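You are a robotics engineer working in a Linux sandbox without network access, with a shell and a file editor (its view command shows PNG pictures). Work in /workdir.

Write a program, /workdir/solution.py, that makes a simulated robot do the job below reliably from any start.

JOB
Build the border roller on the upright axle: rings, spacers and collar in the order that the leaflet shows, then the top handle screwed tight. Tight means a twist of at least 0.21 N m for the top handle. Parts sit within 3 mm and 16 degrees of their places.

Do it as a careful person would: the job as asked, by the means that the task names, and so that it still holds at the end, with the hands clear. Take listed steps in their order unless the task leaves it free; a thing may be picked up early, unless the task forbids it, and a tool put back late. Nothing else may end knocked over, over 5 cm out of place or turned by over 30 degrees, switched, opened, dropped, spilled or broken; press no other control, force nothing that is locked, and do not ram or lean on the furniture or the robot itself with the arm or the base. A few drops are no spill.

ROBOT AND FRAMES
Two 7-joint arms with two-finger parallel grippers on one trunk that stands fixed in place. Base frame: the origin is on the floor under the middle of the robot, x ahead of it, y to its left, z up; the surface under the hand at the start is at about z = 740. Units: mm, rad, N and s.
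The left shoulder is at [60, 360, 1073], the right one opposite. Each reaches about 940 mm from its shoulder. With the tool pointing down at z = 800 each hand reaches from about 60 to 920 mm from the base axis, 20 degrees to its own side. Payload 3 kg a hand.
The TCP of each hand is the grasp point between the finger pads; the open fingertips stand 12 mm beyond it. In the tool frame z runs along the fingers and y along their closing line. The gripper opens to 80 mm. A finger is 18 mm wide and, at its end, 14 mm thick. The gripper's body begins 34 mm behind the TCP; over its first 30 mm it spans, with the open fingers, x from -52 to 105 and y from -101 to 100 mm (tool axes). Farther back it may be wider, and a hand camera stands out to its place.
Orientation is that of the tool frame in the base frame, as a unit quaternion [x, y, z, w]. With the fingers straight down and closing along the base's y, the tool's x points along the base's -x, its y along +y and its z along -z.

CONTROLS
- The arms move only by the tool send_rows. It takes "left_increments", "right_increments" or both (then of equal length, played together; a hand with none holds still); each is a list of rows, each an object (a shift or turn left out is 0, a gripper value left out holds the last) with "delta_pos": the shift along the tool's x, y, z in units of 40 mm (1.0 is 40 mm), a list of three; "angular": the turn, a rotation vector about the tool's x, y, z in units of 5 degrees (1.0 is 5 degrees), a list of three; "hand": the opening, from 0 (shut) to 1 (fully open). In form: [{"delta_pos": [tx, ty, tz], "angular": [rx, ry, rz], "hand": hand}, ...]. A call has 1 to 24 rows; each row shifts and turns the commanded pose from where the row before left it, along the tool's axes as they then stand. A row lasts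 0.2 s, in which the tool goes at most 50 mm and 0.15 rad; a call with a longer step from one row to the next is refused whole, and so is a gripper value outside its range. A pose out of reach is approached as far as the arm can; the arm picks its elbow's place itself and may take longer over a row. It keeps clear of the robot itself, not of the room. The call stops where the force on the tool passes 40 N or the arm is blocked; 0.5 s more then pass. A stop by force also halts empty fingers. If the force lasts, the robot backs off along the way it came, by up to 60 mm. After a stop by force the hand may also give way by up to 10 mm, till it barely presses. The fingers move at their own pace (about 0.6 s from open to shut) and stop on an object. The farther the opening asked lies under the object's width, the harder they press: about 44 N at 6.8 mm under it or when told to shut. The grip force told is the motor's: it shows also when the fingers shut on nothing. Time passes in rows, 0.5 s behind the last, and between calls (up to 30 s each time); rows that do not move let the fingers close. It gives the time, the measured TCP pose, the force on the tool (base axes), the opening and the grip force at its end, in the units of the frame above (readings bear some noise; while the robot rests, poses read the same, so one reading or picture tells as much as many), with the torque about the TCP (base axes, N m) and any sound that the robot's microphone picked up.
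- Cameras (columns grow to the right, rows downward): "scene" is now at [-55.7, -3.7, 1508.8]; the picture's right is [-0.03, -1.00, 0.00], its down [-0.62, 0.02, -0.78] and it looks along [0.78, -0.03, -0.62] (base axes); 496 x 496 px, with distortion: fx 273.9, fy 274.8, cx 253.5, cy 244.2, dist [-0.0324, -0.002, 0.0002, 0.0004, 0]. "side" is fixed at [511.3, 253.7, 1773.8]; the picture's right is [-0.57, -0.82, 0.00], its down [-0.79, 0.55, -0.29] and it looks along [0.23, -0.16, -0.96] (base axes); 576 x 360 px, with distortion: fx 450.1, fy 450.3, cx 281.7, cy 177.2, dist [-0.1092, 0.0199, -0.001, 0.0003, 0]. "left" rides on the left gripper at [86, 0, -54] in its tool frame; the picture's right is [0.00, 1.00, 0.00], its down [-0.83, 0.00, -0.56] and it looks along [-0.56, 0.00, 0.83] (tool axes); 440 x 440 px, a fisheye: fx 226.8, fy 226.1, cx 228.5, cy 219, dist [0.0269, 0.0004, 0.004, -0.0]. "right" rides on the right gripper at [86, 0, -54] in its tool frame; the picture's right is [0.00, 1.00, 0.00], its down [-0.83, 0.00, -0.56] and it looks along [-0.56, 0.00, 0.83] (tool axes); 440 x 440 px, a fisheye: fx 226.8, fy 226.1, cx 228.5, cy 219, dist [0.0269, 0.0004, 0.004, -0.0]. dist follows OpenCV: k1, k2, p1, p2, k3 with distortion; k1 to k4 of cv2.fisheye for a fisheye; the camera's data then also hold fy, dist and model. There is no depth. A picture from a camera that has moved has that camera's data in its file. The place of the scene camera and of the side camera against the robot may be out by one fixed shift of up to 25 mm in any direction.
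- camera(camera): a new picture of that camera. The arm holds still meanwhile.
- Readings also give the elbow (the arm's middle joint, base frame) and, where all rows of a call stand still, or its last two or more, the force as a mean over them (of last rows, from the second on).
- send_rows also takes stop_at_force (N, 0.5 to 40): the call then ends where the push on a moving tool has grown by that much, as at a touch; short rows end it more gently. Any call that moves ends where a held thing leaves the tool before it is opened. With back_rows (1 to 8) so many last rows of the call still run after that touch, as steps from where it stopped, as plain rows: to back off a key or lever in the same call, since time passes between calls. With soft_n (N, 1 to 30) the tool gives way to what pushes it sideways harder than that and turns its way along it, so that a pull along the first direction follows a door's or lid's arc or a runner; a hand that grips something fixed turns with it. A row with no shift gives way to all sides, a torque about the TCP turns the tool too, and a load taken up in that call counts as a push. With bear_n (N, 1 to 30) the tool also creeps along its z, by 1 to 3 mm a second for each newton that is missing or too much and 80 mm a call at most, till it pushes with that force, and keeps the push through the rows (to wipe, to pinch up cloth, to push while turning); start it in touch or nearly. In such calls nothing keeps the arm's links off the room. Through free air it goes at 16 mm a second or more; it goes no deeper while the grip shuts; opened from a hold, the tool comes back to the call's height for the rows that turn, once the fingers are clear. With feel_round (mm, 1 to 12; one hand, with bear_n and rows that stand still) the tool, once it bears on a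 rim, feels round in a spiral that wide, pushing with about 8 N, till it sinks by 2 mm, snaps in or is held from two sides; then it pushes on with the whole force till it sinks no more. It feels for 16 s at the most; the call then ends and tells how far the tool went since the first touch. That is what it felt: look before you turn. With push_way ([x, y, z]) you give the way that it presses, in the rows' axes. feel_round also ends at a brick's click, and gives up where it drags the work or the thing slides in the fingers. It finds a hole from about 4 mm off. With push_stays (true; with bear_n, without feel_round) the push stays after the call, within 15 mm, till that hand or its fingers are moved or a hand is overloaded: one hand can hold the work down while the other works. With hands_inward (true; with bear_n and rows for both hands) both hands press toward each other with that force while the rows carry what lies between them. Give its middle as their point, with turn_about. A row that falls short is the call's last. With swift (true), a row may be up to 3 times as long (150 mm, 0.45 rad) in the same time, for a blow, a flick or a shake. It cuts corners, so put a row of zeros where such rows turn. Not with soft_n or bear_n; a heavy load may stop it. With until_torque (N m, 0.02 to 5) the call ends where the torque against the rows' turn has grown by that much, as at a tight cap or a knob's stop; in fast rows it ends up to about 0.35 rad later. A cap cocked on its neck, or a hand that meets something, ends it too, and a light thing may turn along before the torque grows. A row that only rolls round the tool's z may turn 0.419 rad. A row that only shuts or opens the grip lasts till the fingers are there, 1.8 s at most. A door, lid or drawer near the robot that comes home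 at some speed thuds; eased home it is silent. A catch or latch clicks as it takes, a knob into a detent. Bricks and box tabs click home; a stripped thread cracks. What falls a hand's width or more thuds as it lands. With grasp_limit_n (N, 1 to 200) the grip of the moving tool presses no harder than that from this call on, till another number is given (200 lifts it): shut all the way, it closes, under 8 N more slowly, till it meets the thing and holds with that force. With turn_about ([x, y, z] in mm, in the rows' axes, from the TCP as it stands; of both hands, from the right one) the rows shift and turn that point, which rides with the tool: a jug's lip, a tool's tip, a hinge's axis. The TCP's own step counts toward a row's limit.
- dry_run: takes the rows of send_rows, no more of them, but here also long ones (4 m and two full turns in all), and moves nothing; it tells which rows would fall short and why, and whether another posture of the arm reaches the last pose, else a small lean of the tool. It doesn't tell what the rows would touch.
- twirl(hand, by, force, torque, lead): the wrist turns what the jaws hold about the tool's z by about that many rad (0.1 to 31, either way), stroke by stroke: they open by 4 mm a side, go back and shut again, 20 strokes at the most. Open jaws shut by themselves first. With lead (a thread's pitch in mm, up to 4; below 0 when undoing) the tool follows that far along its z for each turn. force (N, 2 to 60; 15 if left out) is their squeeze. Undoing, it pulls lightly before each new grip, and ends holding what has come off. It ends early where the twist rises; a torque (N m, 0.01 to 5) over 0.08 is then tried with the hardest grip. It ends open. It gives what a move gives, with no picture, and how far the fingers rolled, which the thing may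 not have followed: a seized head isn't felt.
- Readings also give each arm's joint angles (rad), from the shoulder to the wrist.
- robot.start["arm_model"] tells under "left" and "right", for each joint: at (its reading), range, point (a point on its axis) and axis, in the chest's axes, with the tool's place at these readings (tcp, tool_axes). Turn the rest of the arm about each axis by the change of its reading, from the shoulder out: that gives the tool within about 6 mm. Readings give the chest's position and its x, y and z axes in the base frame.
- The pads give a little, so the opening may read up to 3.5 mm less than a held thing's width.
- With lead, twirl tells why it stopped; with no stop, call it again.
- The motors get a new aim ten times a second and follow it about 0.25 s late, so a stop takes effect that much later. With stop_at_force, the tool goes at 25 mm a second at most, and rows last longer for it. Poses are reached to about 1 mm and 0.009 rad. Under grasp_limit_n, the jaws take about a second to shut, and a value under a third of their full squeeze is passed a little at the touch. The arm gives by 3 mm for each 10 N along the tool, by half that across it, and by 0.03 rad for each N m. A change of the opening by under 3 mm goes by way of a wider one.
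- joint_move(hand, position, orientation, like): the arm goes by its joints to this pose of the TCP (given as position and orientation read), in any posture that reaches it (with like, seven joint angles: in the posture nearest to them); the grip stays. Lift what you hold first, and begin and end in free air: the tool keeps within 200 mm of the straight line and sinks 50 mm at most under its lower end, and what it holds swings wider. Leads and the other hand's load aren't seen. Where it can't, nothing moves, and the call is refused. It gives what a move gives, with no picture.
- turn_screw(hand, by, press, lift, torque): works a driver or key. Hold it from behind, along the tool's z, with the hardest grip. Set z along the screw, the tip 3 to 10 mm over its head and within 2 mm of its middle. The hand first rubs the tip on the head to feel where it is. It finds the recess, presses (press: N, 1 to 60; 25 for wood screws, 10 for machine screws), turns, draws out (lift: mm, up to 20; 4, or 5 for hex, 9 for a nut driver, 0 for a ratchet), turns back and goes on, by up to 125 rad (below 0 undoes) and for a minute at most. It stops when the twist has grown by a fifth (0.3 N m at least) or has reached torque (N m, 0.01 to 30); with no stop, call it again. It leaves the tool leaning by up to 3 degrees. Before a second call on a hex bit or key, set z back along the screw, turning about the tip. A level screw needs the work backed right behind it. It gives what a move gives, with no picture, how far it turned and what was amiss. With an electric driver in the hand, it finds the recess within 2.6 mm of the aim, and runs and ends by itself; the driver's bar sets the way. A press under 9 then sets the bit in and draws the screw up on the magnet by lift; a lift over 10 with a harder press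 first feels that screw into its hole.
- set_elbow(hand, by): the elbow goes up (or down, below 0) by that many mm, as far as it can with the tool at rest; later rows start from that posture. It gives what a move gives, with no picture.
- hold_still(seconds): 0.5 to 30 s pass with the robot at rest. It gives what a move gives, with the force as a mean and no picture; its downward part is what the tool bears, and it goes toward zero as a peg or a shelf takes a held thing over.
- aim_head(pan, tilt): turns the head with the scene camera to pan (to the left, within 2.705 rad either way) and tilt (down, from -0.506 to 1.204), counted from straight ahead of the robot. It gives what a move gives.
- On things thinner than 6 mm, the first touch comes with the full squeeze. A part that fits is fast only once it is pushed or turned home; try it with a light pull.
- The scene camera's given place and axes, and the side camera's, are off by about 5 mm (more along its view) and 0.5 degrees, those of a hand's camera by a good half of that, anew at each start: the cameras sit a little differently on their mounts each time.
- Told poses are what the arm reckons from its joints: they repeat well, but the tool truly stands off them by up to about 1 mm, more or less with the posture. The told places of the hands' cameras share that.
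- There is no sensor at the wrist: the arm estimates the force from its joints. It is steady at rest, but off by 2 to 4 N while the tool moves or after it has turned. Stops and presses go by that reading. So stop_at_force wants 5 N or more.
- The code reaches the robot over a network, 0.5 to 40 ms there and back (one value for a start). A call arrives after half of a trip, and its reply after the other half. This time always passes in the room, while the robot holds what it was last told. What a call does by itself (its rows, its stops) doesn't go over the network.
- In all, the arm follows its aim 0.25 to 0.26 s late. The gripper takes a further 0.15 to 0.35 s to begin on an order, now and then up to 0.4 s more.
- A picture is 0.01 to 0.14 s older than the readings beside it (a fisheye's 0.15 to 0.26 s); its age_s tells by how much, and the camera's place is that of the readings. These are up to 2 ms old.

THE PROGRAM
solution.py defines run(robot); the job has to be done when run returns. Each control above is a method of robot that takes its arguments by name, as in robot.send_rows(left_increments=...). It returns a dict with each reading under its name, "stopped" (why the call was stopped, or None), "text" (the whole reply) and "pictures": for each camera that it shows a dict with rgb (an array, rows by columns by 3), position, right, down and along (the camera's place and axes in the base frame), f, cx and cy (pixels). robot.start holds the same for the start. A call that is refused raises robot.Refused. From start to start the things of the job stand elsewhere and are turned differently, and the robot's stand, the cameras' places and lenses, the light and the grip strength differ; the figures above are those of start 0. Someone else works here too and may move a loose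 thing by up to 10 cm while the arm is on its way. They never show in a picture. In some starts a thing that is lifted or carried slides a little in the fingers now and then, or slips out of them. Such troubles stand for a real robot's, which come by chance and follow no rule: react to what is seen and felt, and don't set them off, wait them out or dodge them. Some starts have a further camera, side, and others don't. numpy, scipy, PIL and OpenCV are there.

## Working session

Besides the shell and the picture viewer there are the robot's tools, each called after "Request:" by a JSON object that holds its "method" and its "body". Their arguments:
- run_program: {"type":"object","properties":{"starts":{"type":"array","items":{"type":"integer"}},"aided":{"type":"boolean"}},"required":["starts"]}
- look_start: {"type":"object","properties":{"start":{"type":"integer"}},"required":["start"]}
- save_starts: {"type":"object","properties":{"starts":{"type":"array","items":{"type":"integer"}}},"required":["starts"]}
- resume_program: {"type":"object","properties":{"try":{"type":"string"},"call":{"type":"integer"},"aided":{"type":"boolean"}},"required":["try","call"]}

Start 0 reads:
time_s: 0.0
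left_position: [455.1, 240.7, 1081.8]
left_orientation: [0.0, 1.0, 0.0, 0.0]
left_force: [0.0, 0.0, 0.0]
left_wrist_torque: [0.0, 0.0, 0.0]
left_gripper_width: 80.0
left_gripper_force: 0.0
left_joint angles: [0.119, -0.426, 0.161, 2.475, 0.075, 1.087, 0.232]
left_elbow: [3.0, 354.1, 1394.2]
right_position: [544.6, -191.9, 1134.7]
right_orientation: [0.0, 1.0, 0.0, 0.0]
right_force: [0.0, 0.0, 0.0]
right_wrist_torque: [0.0, 0.0, 0.0]
right_gripper_width: 80.0
right_gripper_force: 0.0
right_joint angles: [0.229, -0.145, 0.099, 2.07, 0.016, 1.216, 0.321]
right_elbow: [92.9, -344.1, 1398.0]
chest position: [0.0, 0.0, 1072.9]
chest axes: [[1.0, 0.0, 0.0], [0.0, 1.0, 0.0], [0.0, 0.0, 1.0]]
head pan, tilt: [-0.033, 0.672]
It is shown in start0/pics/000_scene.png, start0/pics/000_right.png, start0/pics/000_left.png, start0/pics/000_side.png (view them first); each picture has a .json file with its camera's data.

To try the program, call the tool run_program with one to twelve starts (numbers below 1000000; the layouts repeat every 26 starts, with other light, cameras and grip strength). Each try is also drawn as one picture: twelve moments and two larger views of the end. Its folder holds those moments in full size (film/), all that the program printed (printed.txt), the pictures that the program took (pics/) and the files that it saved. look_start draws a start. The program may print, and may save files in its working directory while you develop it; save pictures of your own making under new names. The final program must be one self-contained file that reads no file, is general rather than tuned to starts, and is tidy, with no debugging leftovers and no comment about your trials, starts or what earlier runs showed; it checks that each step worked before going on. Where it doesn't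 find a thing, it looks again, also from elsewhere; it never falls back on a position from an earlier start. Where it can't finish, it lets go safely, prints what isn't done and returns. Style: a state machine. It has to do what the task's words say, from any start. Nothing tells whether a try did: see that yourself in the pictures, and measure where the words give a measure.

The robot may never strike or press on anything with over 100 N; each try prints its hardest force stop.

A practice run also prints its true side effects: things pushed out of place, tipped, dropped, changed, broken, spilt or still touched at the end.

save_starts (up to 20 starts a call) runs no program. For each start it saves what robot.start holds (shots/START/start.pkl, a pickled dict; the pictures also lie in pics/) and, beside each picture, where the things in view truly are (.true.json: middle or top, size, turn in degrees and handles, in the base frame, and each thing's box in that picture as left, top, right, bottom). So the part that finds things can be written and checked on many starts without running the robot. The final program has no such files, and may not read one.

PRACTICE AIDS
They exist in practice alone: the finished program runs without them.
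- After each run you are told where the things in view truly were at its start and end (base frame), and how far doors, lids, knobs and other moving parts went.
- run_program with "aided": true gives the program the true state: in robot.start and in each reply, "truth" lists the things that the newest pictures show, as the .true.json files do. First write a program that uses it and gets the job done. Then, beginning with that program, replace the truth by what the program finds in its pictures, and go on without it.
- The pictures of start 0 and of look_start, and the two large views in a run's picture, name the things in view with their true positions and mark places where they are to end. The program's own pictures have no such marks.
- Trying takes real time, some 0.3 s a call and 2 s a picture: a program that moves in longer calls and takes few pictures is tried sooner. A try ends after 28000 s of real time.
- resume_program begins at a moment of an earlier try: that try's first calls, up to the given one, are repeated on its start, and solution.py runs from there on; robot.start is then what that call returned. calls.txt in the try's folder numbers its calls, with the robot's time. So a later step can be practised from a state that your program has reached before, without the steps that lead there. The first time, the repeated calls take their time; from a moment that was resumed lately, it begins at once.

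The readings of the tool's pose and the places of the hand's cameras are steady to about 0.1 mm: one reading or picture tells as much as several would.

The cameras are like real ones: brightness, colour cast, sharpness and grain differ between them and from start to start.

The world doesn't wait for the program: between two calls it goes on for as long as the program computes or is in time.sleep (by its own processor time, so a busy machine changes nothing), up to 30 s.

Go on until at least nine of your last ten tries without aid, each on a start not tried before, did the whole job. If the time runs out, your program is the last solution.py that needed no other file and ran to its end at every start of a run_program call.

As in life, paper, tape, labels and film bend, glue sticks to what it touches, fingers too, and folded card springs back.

```bash
cd /workdir; ls -laR . | head -50; cat start0/pics/*.json; nproc; free -g; python3 -V; pip list 2>/dev/null
```

```text
.:
total 16
drwxr-xr-x  4 agent agent 4096 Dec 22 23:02 .
drwxr-xr-x 22 root  root  4096 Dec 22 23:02 ..
drwxr-xr-x  2 agent agent 4096 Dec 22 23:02 pics
drwxr-xr-x  3 agent agent 4096 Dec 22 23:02 start0

./pics:
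total 8
drwxr-xr-x 2 agent agent 4096 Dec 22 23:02 .
drwxr-xr-x 4 agent agent 4096 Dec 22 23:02 ..

./start0:
total 12
drwxr-xr-x 3 agent agent 4096 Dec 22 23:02 .
drwxr-xr-x 4 agent agent 4096 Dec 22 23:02 ..
drwxr-xr-x 2 agent agent 4096 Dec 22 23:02 pics

./start0/pics:
total 1180
drwxr-xr-x 2 agent agent   4096 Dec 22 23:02 .
drwxr-xr-x 3 agent agent   4096 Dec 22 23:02 ..
-rw-r--r-- 1 agent agent    264 Jan  1  1970 000_left.json
-rw-r--r-- 1 agent agent 279294 Jan  1  1970 000_left.png
-rw-r--r-- 1 agent agent    267 Jan  1  1970 000_right.json
-rw-r--r-- 1 agent agent 244163 Jan  1  1970 000_right.png
-rw-r--r-- 1 agent agent    273 Jan  1  1970 000_scene.json
-rw-r--r-- 1 agent agent 350996 Jan  1  1970 000_scene.png
-rw-r--r-- 1 agent agent    272 Jan  1  1970 000_side.json
-rw-r--r-- 1 agent agent 301172 Jan  1  1970 000_side.png
{"position": [368.8, 240.3, 1136.1], "right": [-0.0012, 1.0, 0.0011], "down": [0.8269, 0.0004, 0.5623], "along": [0.5623, 0.0016, -0.8269], "f": 226.8, "cx": 228.5, "cy": 219.0, "fy": 226.1, "dist": [0.0269, 0.0004, 0.004, -0.0], "model": "fisheye", "age_s": 0.23}{"position": [458.7, -192.3, 1188.7], "right": [-0.0004, 1.0, 0.0014], "down": [0.8272, -0.0005, 0.5618], "along": [0.5618, 0.0013, -0.8272], "f": 226.8, "cx": 228.5, "cy": 219.0, "fy": 226.1, "dist": [0.0269, 0.0004, 0.004, -0.0], "model": "fisheye", "age_s": 0.193}{"position": [-55.7, -3.7, 1508.8], "right": [-0.0337, -0.9994, 0.0], "down": [-0.622, 0.0209, -0.7827], "along": [0.7823, -0.0263, -0.6224], "f": 273.9, "cx": 253.5, "cy": 244.2, "fy": 274.8, "dist": [-0.0324, -0.002, 0.0002, 0.0004, 0], "model": "radial", "age_s": 0.112}{"position": [511.3, 253.7, 1773.8], "right": [-0.5699, -0.8217, 0.0], "down": [-0.7874, 0.5461, -0.286], "along": [0.235, -0.163, -0.9582], "f":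 450.1, "cx": 281.7, "cy": 177.2, "fy": 450.3, "dist": [-0.1092, 0.0199, -0.001, 0.0003, 0], "model": "radial", "age_s": 0.106}2
               total        used        free      shared  buff/cache   available
Mem:               3           0           3           0           0           3
Swap:              0           0           0
Python 3.13.15
```

View /workdir/start0/pics/000_scene.png

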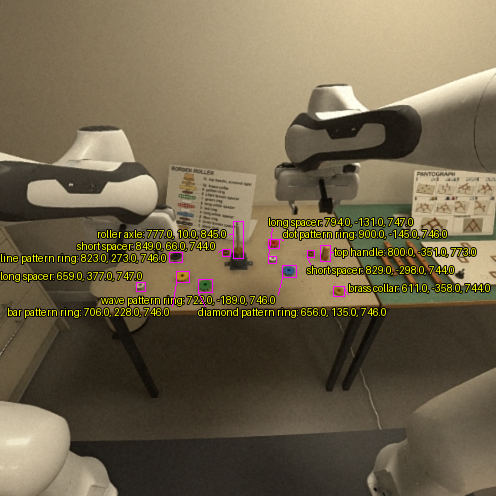

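View /workdir/start0/pics/000_right.png

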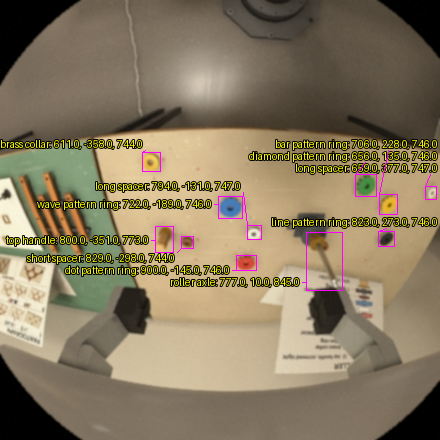

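View /workdir/start0/pics/000_left.png

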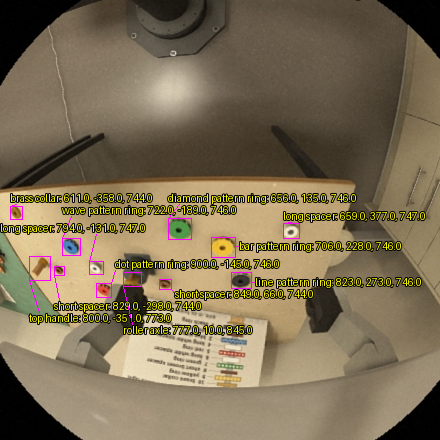

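View /workdir/start0/pics/000_side.png

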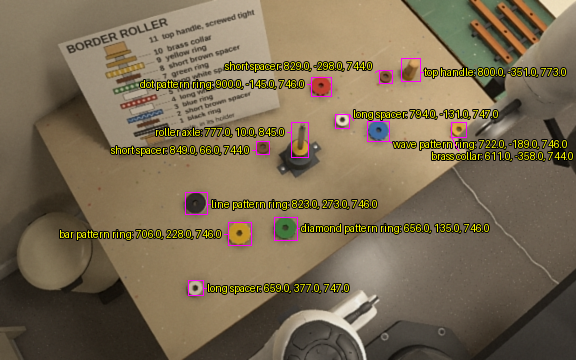

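Request:
{"method": "save_starts", "body": {"starts": [0,1,2,3,4,5,6,7,8,9,10,11,12]}}

```text
shots/0: start.pkl, pics/000_scene.true.json, pics/000_right.true.json, pics/000_left.true.json, pics/000_side.true.json
shots/1: start.pkl, pics/000_scene.true.json, pics/000_right.true.json, pics/000_left.true.json, pics/000_side.true.json
shots/2: start.pkl, pics/000_scene.true.json, pics/000_right.true.json, pics/000_left.true.json, pics/000_side.true.json
shots/3: start.pkl, pics/000_scene.true.json, pics/000_right.true.json, pics/000_left.true.json, pics/000_side.true.json
shots/4: start.pkl, pics/000_scene.true.json, pics/000_right.true.json, pics/000_left.true.json, pics/000_side.true.json
shots/5: start.pkl, pics/000_scene.true.json, pics/000_right.true.json, pics/000_left.true.json, pics/000_side.true.json
shots/6: start.pkl, pics/000_scene.true.json, pics/000_right.true.json, pics/000_left.true.json, pics/000_side.true.json
shots/7: start.pkl, pics/000_scene.true.json, pics/000_right.true.json, pics/000_left.true.json, pics/000_side.true.json
shots/8: start.pkl, pics/000_scene.true.json, pics/000_right.true.json, pics/000_left.true.json, pics/000_side.true.json
shots/9: start.pkl, pics/000_scene.true.json, pics/000_right.true.json, pics/000_left.true.json, pics/000_side.true.json
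shots/10: start.pkl, pics/000_scene.true.json, pics/000_right.true.json, pics/000_left.true.json, pics/000_side.true.json
shots/11: start.pkl, pics/000_scene.true.json, pics/000_right.true.json, pics/000_left.true.json, pics/000_side.true.json
shots/12: start.pkl, pics/000_scene.true.json, pics/000_right.true.json, pics/000_left.true.json, pics/000_side.true.json
```

Request:
{"method": "look_start", "body": {"start": 1}}

```text
time_s: 0.0
left_position: [649.5, 223.3, 1057.3]
left_orientation: [0.0, 1.0, 0.0, 0.0]
left_force: [0.0, 0.0, 0.0]
left_wrist_torque: [0.0, 0.0, 0.0]
left_gripper_width: 80.0
left_gripper_force: 0.1
left_joint angles: [0.159, 0.183, 0.073, 1.869, -0.016, 1.089, 0.237]
left_elbow: [195.8, 332.1, 1369.0]
right_position: [540.8, -232.7, 1079.6]
right_orientation: [0.0, 1.0, 0.0, 0.0]
right_force: [0.0, 0.0, 0.0]
right_wrist_torque: [0.0, 0.0, 0.0]
right_gripper_width: 80.0
right_gripper_force: 0.1
right_joint angles: [0.155, -0.157, 0.099, 2.225, 0.017, 1.072, 0.246]
right_elbow: [89.9, -347.0, 1397.9]
chest position: [0.0, 0.0, 1073.1]
chest axes: [[1.0, 0.0, 0.0], [0.0, 1.0, 0.0], [0.0, 0.0, 1.0]]
head pan, tilt: [0.035, 0.86]
pictures: runs/002_start1/pics/000_scene.png, runs/002_start1/pics/000_right.png, runs/002_start1/pics/000_left.png, runs/002_start1/pics/000_side.png
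```

Request:
{"method": "save_starts", "body": {"starts": [13,14,15,16,17,18,19,20,21,22,23,24,25,26,27,52]}}

```text
shots/13: start.pkl, pics/000_scene.true.json, pics/000_right.true.json, pics/000_left.true.json, pics/000_side.true.json
shots/14: start.pkl, pics/000_scene.true.json, pics/000_right.true.json, pics/000_left.true.json, pics/000_side.true.json
shots/15: start.pkl, pics/000_scene.true.json, pics/000_right.true.json, pics/000_left.true.json, pics/000_side.true.json
shots/16: start.pkl, pics/000_scene.true.json, pics/000_right.true.json, pics/000_left.true.json, pics/000_side.true.json
shots/17: start.pkl, pics/000_scene.true.json, pics/000_right.true.json, pics/000_left.true.json, pics/000_side.true.json
shots/18: start.pkl, pics/000_scene.true.json, pics/000_right.true.json, pics/000_left.true.json, pics/000_side.true.json
shots/19: start.pkl, pics/000_scene.true.json, pics/000_right.true.json, pics/000_left.true.json, pics/000_side.true.json
shots/20: start.pkl, pics/000_scene.true.json, pics/000_right.true.json, pics/000_left.true.json, pics/000_side.true.json
shots/21: start.pkl, pics/000_scene.true.json, pics/000_right.true.json, pics/000_left.true.json, pics/000_side.true.json
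shots/22: start.pkl, pics/000_scene.true.json, pics/000_right.true.json, pics/000_left.true.json, pics/000_side.true.json
shots/23: start.pkl, pics/000_scene.true.json, pics/000_right.true.json, pics/000_left.true.json, pics/000_side.true.json
shots/24: start.pkl, pics/000_scene.true.json, pics/000_right.true.json, pics/000_left.true.json, pics/000_side.true.json
shots/25: start.pkl, pics/000_scene.true.json, pics/000_right.true.json, pics/000_left.true.json, pics/000_side.true.json
shots/26: start.pkl, pics/000_scene.true.json, pics/000_right.true.json, pics/000_left.true.json, pics/000_side.true.json
shots/27: start.pkl, pics/000_scene.true.json, pics/000_right.true.json, pics/000_left.true.json, pics/000_side.true.json
shots/52: start.pkl, pics/000_scene.true.json, pics/000_right.true.json, pics/000_left.true.json, pics/000_side.true.json
```

```bash
cd /workdir; ls shots/0 shots/0/pics; cat shots/0/pics/000_scene.true.json; python3 -c "
import pickle
d=pickle.load(open('shots/0/start.pkl','rb'))
for k,v in d.items():
    if k!='pictures': print(k,repr(v)[:3000])
for k,v in d['pictures'].items(): print(k,{a:(b if a!='rgb' else b.shape) for a,b in v.items()})
"; python3 -c "import cv2,scipy,numpy;print(cv2.__version__,scipy.__version__,numpy.__version__)"; fc-list | head
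```

```text
shots/0:
pics
start.pkl

shots/0/pics:
000_left.json
000_left.png
000_left.true.json
000_right.json
000_right.png
000_right.true.json
000_scene.json
000_scene.png
000_scene.true.json
000_side.json
000_side.png
000_side.true.json
{"time_s": 0.0, "things": [{"name": "line pattern ring", "centre": [823.0, 273.0, 746.0], "size": [50.0, 50.0, 12.0], "yaw": -66.0, "tilt": 0, "foot_top_z": [740.0, 752.0], "box": [169, 252, 182, 262]}, {"name": "short spacer", "centre": [829.0, -298.0, 744.0], "size": [32.0, 32.0, 9.0], "yaw": -77.0, "tilt": 0, "foot_top_z": [740.0, 749.0], "box": [307, 250, 314, 257]}, {"name": "wave pattern ring", "centre": [722.0, -189.0, 746.0], "size": [50.0, 50.0, 12.0], "yaw": -90.0, "tilt": 0, "foot_top_z": [740.0, 752.0], "box": [282, 265, 296, 277]}, {"name": "long spacer", "centre": [659.0, 377.0, 747.0], "size": [32.0, 32.0, 15.0], "yaw": -71.0, "tilt": 0, "foot_top_z": [740.0, 755.0], "box": [136, 282, 145, 291]}, {"name": "dot pattern ring", "centre": [900.0, -145.0, 746.0], "size": [50.0, 50.0, 12.0], "yaw": -9.0, "tilt": 0, "foot_top_z": [740.0, 752.0], "box": [268, 239, 279, 248]}, {"name": "long spacer", "centre": [794.0, -131.0, 747.0], "size": [32.0, 32.0, 15.0], "yaw": -43.0, "tilt": 0, "foot_top_z": [740.0, 755.0], "box": [268, 256, 276, 263]}, {"name": "diamond pattern ring", "centre": [656.0, 135.0, 746.0], "size": [50.0, 50.0, 12.0], "yaw": 40.0, "tilt": 0, "foot_top_z": [740.0, 752.0], "box": [198, 279, 212, 292]}, {"name": "short spacer", "centre": [849.0, 66.0, 744.0], "size": [32.0, 32.0, 9.0], "yaw": 54.0, "tilt": 0, "foot_top_z": [740.0, 749.0], "box": [222, 249, 230, 256]}, {"name": "bar pattern ring", "centre": [706.0, 228.0, 746.0], "size": [50.0, 50.0, 12.0], "yaw": 20.0, "tilt": 0, "foot_top_z": [740.0, 752.0], "box":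 [176, 271, 189, 282]}, {"name": "brass collar", "centre": [611.0, -358.0, 744.0], "size": [38.0, 38.0, 9.0], "yaw": 76.0, "tilt": 0, "foot_top_z": [740.0, 749.0], "box": [333, 286, 344, 296]}, {"name": "top handle", "centre": [800.0, -351.0, 773.0], "size": [32.0, 32.0, 66.0], "yaw": 101.0, "tilt": 0, "foot_top_z": [740.0, 806.0], "box": [320, 245, 330, 261]}, {"name": "roller axle", "centre": [777.0, 10.0, 845.0], "size": [38.0, 38.0, 203.0], "yaw": -90.0, "tilt": 0, "foot_top_z": [744.0, 947.0], "box": [233, 221, 243, 258]}]}stopped None
text 'time_s: 0.0\nleft_position: [455.1, 240.7, 1081.8]\nleft_orientation: [0.0, 1.0, 0.0, 0.0]\nleft_force: [0.0, 0.0, 0.0]\nleft_wrist_torque: [0.0, 0.0, 0.0]\nleft_gripper_width: 80.0\nleft_gripper_force: 0.0\nleft_joint angles: [0.119, -0.426, 0.161, 2.475, 0.075, 1.087, 0.232]\nleft_elbow: [3.0, 354.1, 1394.2]\nright_position: [544.6, -191.9, 1134.7]\nright_orientation: [0.0, 1.0, 0.0, 0.0]\nright_force: [0.0, 0.0, 0.0]\nright_wrist_torque: [0.0, 0.0, 0.0]\nright_gripper_width: 80.0\nright_gripper_force: 0.0\nright_joint angles: [0.229, -0.145, 0.099, 2.07, 0.016, 1.216, 0.321]\nright_elbow: [92.9, -344.1, 1398.0]\nchest position: [0.0, 0.0, 1072.9]\nchest axes: [[1.0, 0.0, 0.0], [0.0, 1.0, 0.0], [0.0, 0.0, 1.0]]\nhead pan, tilt: [-0.033, 0.672]'
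time_s 0.0
left_position [455.1, 240.7, 1081.8]
left_orientation [0.0, 1.0, 0.0, 0.0]
left_force [0.0, 0.0, 0.0]
left_wrist_torque [0.0, 0.0, 0.0]
left_gripper_width 80.0
left_gripper_force 0.0
left_joint angles [0.119, -0.426, 0.161, 2.475, 0.075, 1.087, 0.232]
left_elbow [3.0, 354.1, 1394.2]
right_position [544.6, -191.9, 1134.7]
right_orientation [0.0, 1.0, 0.0, 0.0]
right_force [0.0, 0.0, 0.0]
right_wrist_torque [0.0, 0.0, 0.0]
right_gripper_width 80.0
right_gripper_force 0.0
right_joint angles [0.229, -0.145, 0.099, 2.07, 0.016, 1.216, 0.321]
right_elbow [92.9, -344.1, 1398.0]
chest position [0.0, 0.0, 1072.9]
chest axes [[1.0, 0.0, 0.0], [0.0, 1.0, 0.0], [0.0, 0.0, 1.0]]
head pan, tilt [-0.033, 0.672]
arm_model {'left': {'at': [0.11886, -0.42516, 0.16127, 2.4754, 0.07453, 1.08786, 0.23195], 'range': [[-2.86234, 2.86234], [-1.72788, 1.72788], [-2.86234, 2.86234], [0.10472, 3.03687], [-2.86234, 2.86234], [-0.57596, 3.12414], [-3.64774, 2.07694]], 'point': [[60.0, 360.0, 0.0], [60.0, 360.0, 0.0], [-69.4, 375.5, 287.9], [2.7, 353.5, 321.5], [369.4, 260.9, 215.9], [369.4, 260.9, 215.9], [455.1, 240.7, 108.9]], 'axis': [[0.0, 0.0, -1.0], [0.1186, 0.9929, 0.0], [0.4096, -0.0489, -0.911], [0.2623, 0.9627, 0.0662], [-0.862, 0.2028, 0.4646], [0.2293, 0.9734, 0.0004], [0.0001, -0.0004, 1.0]], 'slides': [False, False, False, False, False, False, False], 'tcp': [455.1, 240.8, 8.9], 'tool_axes': [[-1.0, -0.0007, 0.0001], [-0.0007, 1.0, 0.0004], [-0.0001, 0.0004, -1.0]]}, 'right': {'at': [0.22916, -0.14539, 0.09913, 2.06961, 0.01623, 1.21684, 0.32184], 'range': [[-2.86234, 2.86234], [-1.72788, 1.72788], [-2.86234, 2.86234], [0.10472, 3.03687], [-2.86234, 2.86234], [-0.57596, 3.12414], [-3.64774, 2.07694]], 'point': [[60.0, -360.0, 0.0], [60.0, -360.0, 0.0], [15.4, -370.4, 312.7],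 [92.7, -344.0, 324.6], [461.1, -219.7, 268.7], [461.1, -219.7, 268.7], [544.5, -191.8, 161.7]], 'axis': [[0.0, 0.0, 1.0], [-0.2272, 0.9738, 0.0], [-0.141, -0.0329, 0.9895], [-0.3215, 0.9468, -0.0143], [0.8897, 0.2969, -0.3468], [-0.3162, 0.9487, 0.0009], [-0.0005, 0.0008, -1.0]], 'slides': [False, False, False, False, False, False, False], 'tcp': [544.5, -191.7, 61.7], 'tool_axes': [[-1.0, 0.0, 0.0005], [0.0, 1.0, 0.0008], [-0.0005, 0.0008, -1.0]]}}
scene {'position': array([ -55.7,   -3.7, 1508.8]), 'right': array([-0.0337, -0.9994,  0.    ]), 'down': array([-0.622 ,  0.0209, -0.7827]), 'along': array([ 0.7823, -0.0263, -0.6224]), 'f': 273.9, 'cx': 253.5, 'cy': 244.2, 'fy': 274.8, 'dist': array([-0.0324, -0.002 ,  0.0002,  0.0004,  0.    ]), 'model': 'radial', 'age_s': 0.112, 'rgb': (496, 496, 3)}
right {'position': array([ 458.7, -192.3, 1188.7]), 'right': array([-4.0e-04,  1.0e+00,  1.4e-03]), 'down': array([ 8.272e-01, -5.000e-04,  5.618e-01]), 'along': array([ 0.5618,  0.0013, -0.8272]), 'f': 226.8, 'cx': 228.5, 'cy': 219.0, 'fy': 226.1, 'dist': array([ 0.0269,  0.0004,  0.004 , -0.    ]), 'model': 'fisheye', 'age_s': 0.193, 'rgb': (440, 440, 3)}
left {'position': array([ 368.8,  240.3, 1136.1]), 'right': array([-0.0012,  1.    ,  0.0011]), 'down': array([8.269e-01, 4.000e-04, 5.623e-01]), 'along': array([ 0.5623,  0.0016, -0.8269]), 'f': 226.8, 'cx': 228.5, 'cy': 219.0, 'fy': 226.1, 'dist': array([ 0.0269,  0.0004,  0.004 , -0.    ]), 'model': 'fisheye', 'age_s': 0.23, 'rgb': (440, 440, 3)}
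side {'position': array([ 511.3,  253.7, 1773.8]), 'right': array([-0.5699, -0.8217,  0.    ]), 'down': array([-0.7874,  0.5461, -0.286 ]), 'along': array([ 0.235 , -0.163 , -0.9582]), 'f': 450.1, 'cx': 281.7, 'cy': 177.2, 'fy': 450.3, 'dist': array([-0.1092,  0.0199, -0.001 ,  0.0003,  0.    ]), 'model': 'radial', 'age_s': 0.106, 'rgb': (360, 576, 3)}
4.12.0 1.16.1 2.3.5bash: fc-list: command not found
```

```bash
cd /workdir; cat > summ.py <<'E'
import pickle,json,glob,os,numpy as np
for s in sorted(int(x) for x in os.listdir('shots')):
    d=pickle.load(open(f'shots/{s}/start.pkl','rb'))
    th={}
    for f in glob.glob(f'shots/{s}/pics/*.true.json'):
        for t in json.load(open(f))['things']:
            th[(t['name'],tuple(t['centre']))]=t
    print('==',s,{k:(v['rgb'].shape[:2],v['f']) for k,v in d['pictures'].items()},d['left_position'],d['right_position'],d['head pan, tilt'],d['chest position'])
    print('   ','; '.join(f"{t['name'].replace(' pattern ring','')} {[int(c) for c in t['centre']]}{[int(c) for c in t['size'][1:]]}" for k,t in sorted(th.items())))
E
python3 summ.py
```

```text
== 0 {'scene': ((496, 496), 273.9), 'right': ((440, 440), 226.8), 'left': ((440, 440), 226.8), 'side': ((360, 576), 450.1)} [455.1, 240.7, 1081.8] [544.6, -191.9, 1134.7] [-0.033, 0.672] [0.0, 0.0, 1072.9]
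    bar [706, 228, 746][50, 12]; brass collar [611, -358, 744][38, 9]; diamond [656, 135, 746][50, 12]; dot [900, -145, 746][50, 12]; line [823, 273, 746][50, 12]; long spacer [659, 377, 747][32, 15]; long spacer [794, -131, 747][32, 15]; roller axle [777, 10, 845][38, 203]; short spacer [829, -298, 744][32, 9]; short spacer [849, 66, 744][32, 9]; top handle [800, -351, 773][32, 66]; wave [722, -189, 746][50, 12]
== 1 {'scene': ((496, 496), 230.9), 'right': ((440, 440), 226.8), 'left': ((440, 440), 226.8), 'side': ((360, 576), 450.1)} [649.5, 223.3, 1057.3] [540.8, -232.7, 1079.6] [0.035, 0.86] [0.0, 0.0, 1073.1]
    bar [745, 262, 746][50, 12]; border roller leaflet [983, 111, 873][193, 265]; brass collar [705, -321, 744][38, 9]; diamond [660, 37, 746][50, 12]; dot [808, -243, 746][50, 12]; line [835, 231, 746][50, 12]; long spacer [764, -153, 747][32, 15]; long spacer [876, 373, 747][32, 15]; roller axle [777, 10, 845][38, 203]; short spacer [640, -151, 744][32, 9]; short spacer [747, 130, 744][32, 9]; top handle [877, -310, 773][32, 66]; wave [694, -70, 746][50, 12]
== 2 {'scene': ((496, 496), 262.9), 'right': ((440, 440), 226.8), 'left': ((440, 440), 226.8), 'side': ((360, 576), 395.8)} [549.5, 221.5, 1085.0] [617.2, -230.8, 1131.5] [-0.03, 0.623] [-0.0, 0.2, 1073.0]
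    bar [648, 251, 746][50, 12]; brass collar [624, -258, 744][38, 9]; diamond [647, 143, 746][50, 12]; dot [835, -277, 746][50, 12]; line [808, 252, 746][50, 12]; long spacer [670, 356, 747][32, 15]; long spacer [761, -99, 747][32, 15]; roller axle [777, 10, 845][38, 203]; short spacer [679, -269, 744][32, 9]; short spacer [862, 122, 744][32, 9]; top handle [900, -350, 773][32, 66]; wave [627, -74, 746][50, 12]
== 3 {'scene': ((496, 496), 225.5), 'right': ((440, 440), 226.8), 'left': ((440, 440), 226.8), 'side': ((360, 576), 450.1)} [558.0, 311.4, 1056.8] [603.6, -255.0, 1117.7] [-0.087, 0.555] [-0.0, 0.1, 1073.1]
    bar [633, 288, 746][50, 12]; brass collar [642, -334, 744][38, 9]; diamond [739, 151, 746][50, 12]; dot [798, -228, 746][50, 12]; line [822, 282, 746][50, 12]; long spacer [712, 230, 747][32, 15]; long spacer [770, -89, 747][32, 15]; roller axle [777, 10, 845][38, 203]; short spacer [643, -250, 744][32, 9]; short spacer [878, 143, 744][32, 9]; top handle [916, -210, 773][32, 66]; wave [669, -21, 746][50, 12]
== 4 {'scene': ((496, 496), 226.5), 'right': ((440, 440), 226.8), 'left': ((440, 440), 226.8), 'side': ((360, 576), 369.6)} [504.1, 260.4, 1080.7] [529.7, -173.0, 1062.8] [0.077, 0.946] [0.2, -0.1, 1073.0]
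    bar [662, 141, 746][50, 12]; brass collar [635, -344, 744][38, 9]; diamond [746, 133, 746][50, 12]; dot [911, -119, 746][50, 12]; line [845, 242, 746][50, 12]; long spacer [736, 246, 747][32, 15]; long spacer [803, -138, 747][32, 15]; roller axle [777, 10, 845][38, 203]; short spacer [748, -117, 744][32, 9]; short spacer [887, 101, 744][32, 9]; top handle [745, -375, 773][32, 66]; wave [626, -81, 746][50, 12]
== 5 {'scene': ((496, 496), 225.3), 'right': ((440, 440), 226.8), 'left': ((440, 440), 226.8), 'side': ((360, 576), 419.2)} [550.2, 197.7, 1077.2] [477.5, -219.3, 1057.5] [0.065, 0.747] [0.1, -0.1, 1072.9]
    bar [697, 218, 746][50, 12]; brass collar [673, -311, 744][38, 9]; diamond [617, 114, 746][50, 12]; dot [819, -265, 746][50, 12]; line [804, 267, 746][50, 12]; long spacer [693, 386, 747][32, 15]; long spacer [777, -83, 747][32, 15]; roller axle [777, 10, 845][38, 203]; short spacer [746, -289, 744][32, 9]; short spacer [833, 145, 744][32, 9]; top handle [888, -352, 773][32, 66]; wave [744, -183, 746][50, 12]
== 6 {'scene': ((496, 496), 268.6), 'right': ((440, 440), 226.8), 'left': ((440, 440), 226.8), 'side': ((360, 576), 423.5)} [626.2, 311.1, 1139.6] [635.8, -287.5, 1137.5] [-0.11, 0.82] [0.1, 0.1, 1073.0]
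    bar [691, 229, 746][50, 12]; brass collar [625, -297, 744][38, 9]; diamond [740, 122, 746][50, 12]; dot [811, -205, 746][50, 12]; line [804, 265, 746][50, 12]; long spacer [718, 304, 747][32, 15]; long spacer [810, -127, 747][32, 15]; short spacer [648, -169, 744][32, 9]; short spacer [813, 189, 744][32, 9]; top handle [798, -358, 773][32, 66]; wave [729, -143, 746][50, 12]
== 7 {'scene': ((496, 496), 226.2), 'right': ((440, 440), 226.8), 'left': ((440, 440), 226.8), 'side': ((360, 576), 323.9)} [530.6, 220.3, 1141.7] [578.5, -199.5, 1133.0] [0.079, 0.529] [-0.0, -0.1, 1073.0]
    bar [649, 275, 746][50, 12]; brass collar [665, -375, 744][38, 9]; diamond [626, 107, 746][50, 12]; dot [702, -176, 746][50, 12]; line [797, 272, 746][50, 12]; long spacer [747, -111, 747][32, 15]; long spacer [835, 362, 747][32, 15]; roller axle [777, 10, 845][38, 203]; short spacer [706, 94, 744][32, 9]; short spacer [816, -259, 744][32, 9]; top handle [906, -322, 773][32, 66]; wave [666, -60, 746][50, 12]
== 8 {'scene': ((496, 496), 261.4), 'right': ((440, 440), 226.8), 'left': ((440, 440), 226.8), 'side': ((360, 576), 450.1)} [523.8, 211.7, 1147.4] [556.8, -263.0, 1044.8] [-0.021, 0.607] [-0.1, 0.0, 1072.9]
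    bar [736, 262, 746][50, 12]; brass collar [704, -388, 744][38, 9]; diamond [736, 173, 746][50, 12]; dot [796, -232, 746][50, 12]; line [822, 270, 746][50, 12]; long spacer [882, -90, 747][32, 15]; long spacer [892, 364, 747][32, 15]; roller axle [777, 10, 845][38, 203]; short spacer [698, -267, 744][32, 9]; short spacer [860, 173, 744][32, 9]; top handle [807, -318, 773][32, 66]; wave [719, -133, 746][50, 12]
== 9 {'scene': ((496, 496), 263.5), 'right': ((440, 440), 226.8), 'left': ((440, 440), 226.8), 'side': ((360, 576), 374.5)} [532.5, 185.8, 1112.7] [494.4, -271.3, 1089.5] [-0.127, 0.801] [-0.0, 0.1, 1073.0]
    bar [681, 255, 746][50, 12]; brass collar [642, -346, 744][38, 9]; diamond [614, 136, 746][50, 12]; dot [798, -248, 746][50, 12]; line [808, 261, 746][50, 12]; long spacer [778, -108, 747][32, 15]; long spacer [851, 335, 747][32, 15]; roller axle [777, 10, 845][38, 203]; short spacer [599, -133, 744][32, 9]; short spacer [815, 115, 744][32, 9]; top handle [745, -351, 773][32, 66]; wave [704, -153, 746][50, 12]
== 10 {'scene': ((496, 496), 240.2), 'right': ((440, 440), 226.8), 'left': ((440, 440), 226.8), 'side': ((360, 576), 397.7)} [548.5, 156.4, 1055.5] [477.9, -209.5, 1051.8] [-0.049, 0.738] [-0.1, -0.1, 1073.1]
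    bar [668, 200, 746][50, 12]; brass collar [653, -267, 744][38, 9]; diamond [634, 42, 746][50, 12]; dot [865, -225, 746][50, 12]; line [838, 279, 746][50, 12]; long spacer [771, 280, 747][32, 15]; long spacer [819, -151, 747][32, 15]; roller axle [777, 10, 845][38, 203]; short spacer [639, -197, 744][32, 9]; short spacer [811, 171, 744][32, 9]; top handle [681, -339, 773][32, 66]; wave [689, -99, 746][50, 12]
== 11 {'scene': ((496, 496), 253.9), 'right': ((440, 440), 226.8), 'left': ((440, 440), 226.8), 'side': ((360, 576), 450.1)} [536.3, 273.0, 1117.6] [564.7, -218.7, 1135.2] [-0.042, 0.824] [-0.0, -0.2, 1073.0]
    bar [756, 256, 746][50, 12]; brass collar [611, -344, 744][38, 9]; diamond [656, 170, 746][50, 12]; dot [804, -218, 746][50, 12]; line [850, 290, 746][50, 12]; long spacer [674, 277, 747][32, 15]; long spacer [697, -167, 747][32, 15]; short spacer [778, -123, 744][32, 9]; short spacer [881, 149, 744][32, 9]; top handle [811, -342, 773][32, 66]; wave [662, -50, 746][50, 12]
== 12 {'scene': ((496, 496), 244.3), 'right': ((440, 440), 226.8), 'left': ((440, 440), 226.8), 'side': ((360, 576), 323.2)} [520.1, 209.9, 1084.1] [459.5, -260.7, 1108.1] [-0.054, 0.672] [0.0, 0.0, 1073.0]
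    bar [726, 241, 746][50, 12]; brass collar [642, -258, 744][38, 9]; diamond [638, 33, 746][50, 12]; dot [831, -251, 746][50, 12]; line [813, 263, 746][50, 12]; long spacer [678, 369, 747][32, 15]; long spacer [819, -169, 747][32, 15]; roller axle [777, 10, 845][38, 203]; short spacer [645, -171, 744][32, 9]; short spacer [858, 133, 744][32, 9]; top handle [836, -375, 773][32, 66]; wave [745, -134, 746][50, 12]
== 13 {'scene': ((496, 496), 236.1), 'right': ((440, 440), 226.8), 'left': ((440, 440), 226.8), 'side': ((360, 576), 361.3)} [530.8, 222.7, 1040.3] [481.7, -196.2, 1110.0] [0.04, 0.705] [-0.0, 0.2, 1073.2]
    bar [709, 229, 746][50, 12]; brass collar [638, -248, 744][38, 9]; diamond [609, 81, 746][50, 12]; dot [867, -224, 746][50, 12]; line [809, 266, 746][50, 12]; long spacer [685, 371, 747][32, 15]; long spacer [743, -181, 747][32, 15]; roller axle [777, 10, 845][38, 203]; short spacer [597, -163, 744][32, 9]; short spacer [850, 176, 744][32, 9]; top handle [674, -373, 773][32, 66]; wave [673, -134, 746][50, 12]
== 14 {'scene': ((496, 496), 241.5), 'right': ((440, 440), 226.8), 'left': ((440, 440), 226.8), 'side': ((360, 576), 408.8)} [475.5, 231.3, 1134.6] [514.4, -193.9, 1040.8] [0.068, 0.604] [0.0, 0.2, 1073.1]
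    bar [706, 219, 746][50, 12]; brass collar [723, -343, 744][38, 9]; diamond [628, 103, 746][50, 12]; dot [835, -232, 746][50, 12]; line [818, 240, 746][50, 12]; long spacer [722, 333, 747][32, 15]; long spacer [773, -93, 747][32, 15]; roller axle [777, 10, 845][38, 203]; short spacer [728, -254, 744][32, 9]; short spacer [769, 128, 744][32, 9]; top handle [871, -335, 773][32, 66]; wave [657, -161, 746][50, 12]
== 15 {'scene': ((496, 496), 268.3), 'right': ((440, 440), 226.8), 'left': ((440, 440), 226.8), 'side': ((360, 576), 420.9)} [528.2, 173.5, 1102.5] [555.2, -287.3, 1062.4] [0.045, 0.908] [0.2, -0.1, 1073.0]
    bar [750, 279, 746][50, 12]; brass collar [639, -244, 744][38, 9]; diamond [662, 115, 746][50, 12]; dot [797, -222, 746][50, 12]; line [847, 271, 746][50, 12]; long spacer [841, 348, 747][32, 15]; long spacer [859, -65, 747][32, 15]; roller axle [777, 10, 845][38, 203]; short spacer [623, -149, 744][32, 9]; short spacer [821, 113, 744][32, 9]; top handle [755, -364, 773][32, 66]; wave [699, -90, 746][50, 12]
== 16 {'scene': ((496, 496), 270.2), 'right': ((440, 440), 226.8), 'left': ((440, 440), 226.8), 'side': ((360, 576), 397.0)} [584.1, 223.4, 1143.2] [465.3, -235.4, 1130.2] [-0.007, 0.693] [-0.1, 0.1, 1073.1]
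    bar [638, 231, 746][50, 12]; brass collar [599, -207, 744][38, 9]; diamond [611, 110, 746][50, 12]; dot [843, -235, 746][50, 12]; line [845, 307, 746][50, 12]; long spacer [702, 326, 747][32, 15]; long spacer [861, -83, 747][32, 15]; roller axle [777, 10, 845][38, 203]; short spacer [749, -257, 744][32, 9]; short spacer [763, 204, 744][32, 9]; top handle [712, -324, 773][32, 66]; wave [676, -152, 746][50, 12]
== 17 {'scene': ((496, 496), 233.6), 'right': ((440, 440), 226.8), 'left': ((440, 440), 226.8), 'side': ((360, 576), 381.2)} [531.9, 252.7, 1145.8] [619.0, -308.7, 1142.0] [0.12, 0.792] [0.1, 0.0, 1073.0]
    bar [642, 214, 746][50, 12]; brass collar [678, -339, 744][38, 9]; diamond [686, 64, 746][50, 12]; dot [810, -243, 746][50, 12]; line [817, 233, 746][50, 12]; long spacer [703, -180, 747][32, 15]; long spacer [756, 397, 747][32, 15]; short spacer [791, -137, 744][32, 9]; short spacer [810, 137, 744][32, 9]; top handle [819, -375, 773][32, 66]; wave [625, -147, 746][50, 12]
== 18 {'scene': ((496, 496), 235.2), 'right': ((440, 440), 226.8), 'left': ((440, 440), 226.8), 'side': ((360, 576), 420.1)} [502.1, 191.7, 1113.9] [456.5, -248.2, 1081.6] [-0.059, 0.693] [-0.1, 0.0, 1073.1]
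    bar [761, 266, 746][50, 12]; brass collar [616, -241, 744][38, 9]; diamond [612, 71, 746][50, 12]; dot [700, -180, 746][50, 12]; line [842, 239, 746][50, 12]; long spacer [787, -192, 747][32, 15]; long spacer [809, 351, 747][32, 15]; roller axle [777, 10, 845][38, 203]; short spacer [711, 134, 744][32, 9]; short spacer [849, -182, 744][32, 9]; top handle [907, -327, 773][32, 66]; wave [683, -91, 746][50, 12]
== 19 {'scene': ((496, 496), 268.7), 'right': ((440, 440), 226.8), 'left': ((440, 440), 226.8), 'side': ((360, 576), 370.6)} [632.3, 221.5, 1093.1] [519.0, -251.6, 1141.3] [-0.023, 0.702] [-0.2, -0.1, 1073.1]
    bar [623, 198, 746][50, 12]; brass collar [604, -210, 744][38, 9]; diamond [607, 113, 746][50, 12]; dot [808, -291, 746][50, 12]; line [822, 263, 746][50, 12]; long spacer [658, 329, 747][32, 15]; long spacer [746, -114, 747][32, 15]; roller axle [777, 10, 845][38, 203]; short spacer [683, -183, 744][32, 9]; short spacer [805, 116, 744][32, 9]; top handle [660, -365, 773][32, 66]; wave [635, -82, 746][50, 12]
== 20 {'scene': ((496, 496), 260.5), 'right': ((440, 440), 226.8), 'left': ((440, 440), 226.8), 'side': ((360, 576), 450.1)} [544.7, 265.9, 1139.5] [471.4, -208.6, 1041.5] [-0.113, 0.721] [0.1, -0.0, 1073.3]
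    bar [607, 207, 746][50, 12]; brass collar [647, -245, 744][38, 9]; diamond [695, 104, 746][50, 12]; dot [804, -276, 746][50, 12]; line [826, 268, 746][50, 12]; long spacer [660, 296, 747][32, 15]; long spacer [765, -188, 747][32, 15]; roller axle [777, 10, 845][38, 203]; short spacer [608, -164, 744][32, 9]; short spacer [819, 105, 744][32, 9]; top handle [899, -273, 773][32, 66]; wave [677, -114, 746][50, 12]
== 21 {'scene': ((496, 496), 252.6), 'right': ((440, 440), 226.8), 'left': ((440, 440), 226.8), 'side': ((360, 576), 344.9)} [630.3, 241.4, 1075.5] [530.8, -271.6, 1073.9] [-0.016, 0.571] [0.0, 0.0, 1072.9]
    bar [614, 246, 746][50, 12]; brass collar [608, -316, 744][38, 9]; diamond [647, 68, 746][50, 12]; dot [809, -240, 746][50, 12]; line [801, 232, 746][50, 12]; long spacer [752, -147, 747][32, 15]; long spacer [860, 352, 747][32, 15]; roller axle [777, 10, 845][38, 203]; short spacer [720, 93, 744][32, 9]; short spacer [813, -158, 744][32, 9]; top handle [820, -384, 773][32, 66]; wave [644, -103, 746][50, 12]
== 22 {'scene': ((496, 496), 259.6), 'right': ((440, 440), 226.8), 'left': ((440, 440), 226.8), 'side': ((360, 576), 367.3)} [577.3, 196.6, 1140.9] [565.2, -231.2, 1079.8] [-0.105, 0.785] [0.0, 0.1, 1073.2]
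    bar [664, 272, 746][50, 12]; brass collar [639, -246, 744][38, 9]; diamond [712, 150, 746][50, 12]; dot [723, -153, 746][50, 12]; line [795, 261, 746][50, 12]; long spacer [736, 328, 747][32, 15]; long spacer [839, -182, 747][32, 15]; roller axle [777, 10, 845][38, 203]; short spacer [785, -305, 744][32, 9]; short spacer [814, 160, 744][32, 9]; top handle [669, -368, 773][32, 66]; wave [641, -117, 746][50, 12]
== 23 {'scene': ((496, 496), 278.1), 'right': ((440, 440), 226.8), 'left': ((440, 440), 226.8), 'side': ((360, 576), 444.4)} [559.7, 246.5, 1069.1] [605.3, -249.8, 1050.0] [-0.021, 0.595] [-0.3, -0.0, 1072.9]
    bar [731, 249, 746][50, 12]; brass collar [589, -333, 744][38, 9]; diamond [656, 123, 746][50, 12]; dot [747, -151, 746][50, 12]; line [820, 237, 746][50, 12]; long spacer [695, 380, 747][32, 15]; long spacer [841, -102, 747][32, 15]; roller axle [777, 10, 845][38, 203]; short spacer [829, 161, 744][32, 9]; short spacer [841, -207, 744][32, 9]; top handle [904, -266, 773][32, 66]; wave [692, -66, 746][50, 12]
== 24 {'scene': ((496, 496), 243.0), 'right': ((440, 440), 226.8), 'left': ((440, 440), 226.8), 'side': ((360, 576), 332.2)} [650.3, 251.2, 1136.7] [587.8, -171.8, 1042.7] [-0.072, 0.559] [0.1, 0.0, 1073.1]
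    bar [654, 291, 746][50, 12]; brass collar [630, -341, 744][38, 9]; diamond [666, 173, 746][50, 12]; dot [919, -196, 746][50, 12]; line [796, 261, 746][50, 12]; long spacer [775, 382, 747][32, 15]; long spacer [887, -73, 747][32, 15]; roller axle [777, 10, 845][38, 203]; short spacer [627, -251, 744][32, 9]; short spacer [777, 188, 744][32, 9]; top handle [790, -352, 773][32, 66]; wave [678, -106, 746][50, 12]
== 25 {'scene': ((496, 496), 237.6), 'right': ((440, 440), 226.8), 'left': ((440, 440), 226.8), 'side': ((360, 576), 376.9)} [553.2, 220.4, 1105.4] [572.1, -155.4, 1094.9] [0.101, 0.798] [0.1, 0.2, 1072.9]
    bar [628, 280, 746][50, 12]; brass collar [591, -313, 744][38, 9]; diamond [743, 149, 746][50, 12]; dot [717, -123, 746][50, 12]; line [812, 276, 746][50, 12]; long spacer [789, 369, 747][32, 15]; long spacer [791, -84, 747][32, 15]; roller axle [777, 10, 845][38, 203]; short spacer [624, -242, 744][32, 9]; short spacer [822, 180, 744][32, 9]; top handle [666, -321, 773][32, 66]; wave [597, -91, 746][50, 12]
== 26 {'scene': ((496, 496), 222.5), 'right': ((440, 440), 226.8), 'left': ((440, 440), 226.8), 'side': ((360, 576), 323.3)} [552.7, 271.7, 1126.8] [466.5, -233.7, 1111.5] [-0.044, 0.74] [-0.1, 0.2, 1073.1]
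    bar [706, 228, 746][50, 12]; brass collar [611, -358, 744][38, 9]; diamond [656, 135, 746][50, 12]; dot [900, -145, 746][50, 12]; line [823, 273, 746][50, 12]; long spacer [659, 377, 747][32, 15]; long spacer [794, -131, 747][32, 15]; short spacer [829, -298, 744][32, 9]; short spacer [849, 66, 744][32, 9]; top handle [800, -351, 773][32, 66]; wave [722, -189, 746][50, 12]
== 27 {'scene': ((496, 496), 254.4), 'right': ((440, 440), 226.8), 'left': ((440, 440), 226.8), 'side': ((360, 576), 450.1)} [500.8, 261.3, 1057.8] [491.8, -213.3, 1132.2] [-0.18, 0.813] [-0.1, -0.1, 1073.0]
    bar [745, 263, 746][50, 12]; brass collar [705, -321, 744][38, 9]; diamond [660, 38, 746][50, 12]; dot [808, -243, 746][50, 12]; line [835, 232, 746][50, 12]; long spacer [764, -153, 747][32, 15]; long spacer [876, 374, 747][32, 15]; roller axle [777, 10, 845][38, 203]; short spacer [641, -151, 744][32, 9]; short spacer [747, 130, 744][32, 9]; top handle [877, -309, 773][32, 66]; wave [694, -70, 746][50, 12]
== 52 {'scene': ((496, 496), 260.1), 'right': ((440, 440), 226.8), 'left': ((440, 440), 226.8), 'side': ((360, 576), 368.1)} [593.2, 244.5, 1093.4] [602.6, -223.1, 1067.9] [0.079, 0.806] [-0.1, 0.1, 1072.9]
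    bar [706, 228, 746][50, 12]; brass collar [611, -357, 744][38, 9]; diamond [656, 135, 746][50, 12]; dot [900, -145, 746][50, 12]; line [823, 274, 746][50, 12]; long spacer [658, 377, 747][32, 15]; long spacer [794, -131, 747][32, 15]; roller axle [777, 10, 845][38, 203]; short spacer [829, -298, 744][32, 9]; short spacer [848, 67, 744][32, 9]; top handle [800, -351, 773][32, 66]; wave [722, -189, 746][50, 12]
```

```bash
cd /workdir; mkdir -p v; cat > mont.py <<'E'
import cv2,numpy as np,sys
def mont(ims,cols,name):
    h=max(i.shape[0] for i in ims);w=max(i.shape[1] for i in ims)
    rows=(len(ims)+cols-1)//cols
    o=np.zeros((rows*h,cols*w,3),np.uint8)
    for k,i in enumerate(ims):
        if i.ndim==2:i=np.dstack([i]*3)
        o[k//cols*h:k//cols*h+i.shape[0],k%cols*w:k%cols*w+i.shape[1]]=i
    cv2.imwrite(name,o)
E
python3 -c "
from mont import *
mont([cv2.imread(f'shots/{s}/pics/000_side.png') for s in range(12)],3,'v/side.png')
mont([cv2.imread(f'shots/{s}/pics/000_left.png') for s in range(12)],4,'v/left.png')
mont([cv2.imread(f'shots/{s}/pics/000_scene.png') for s in range(12)],4,'v/scene.png')
"
```

```text
(no output)
```

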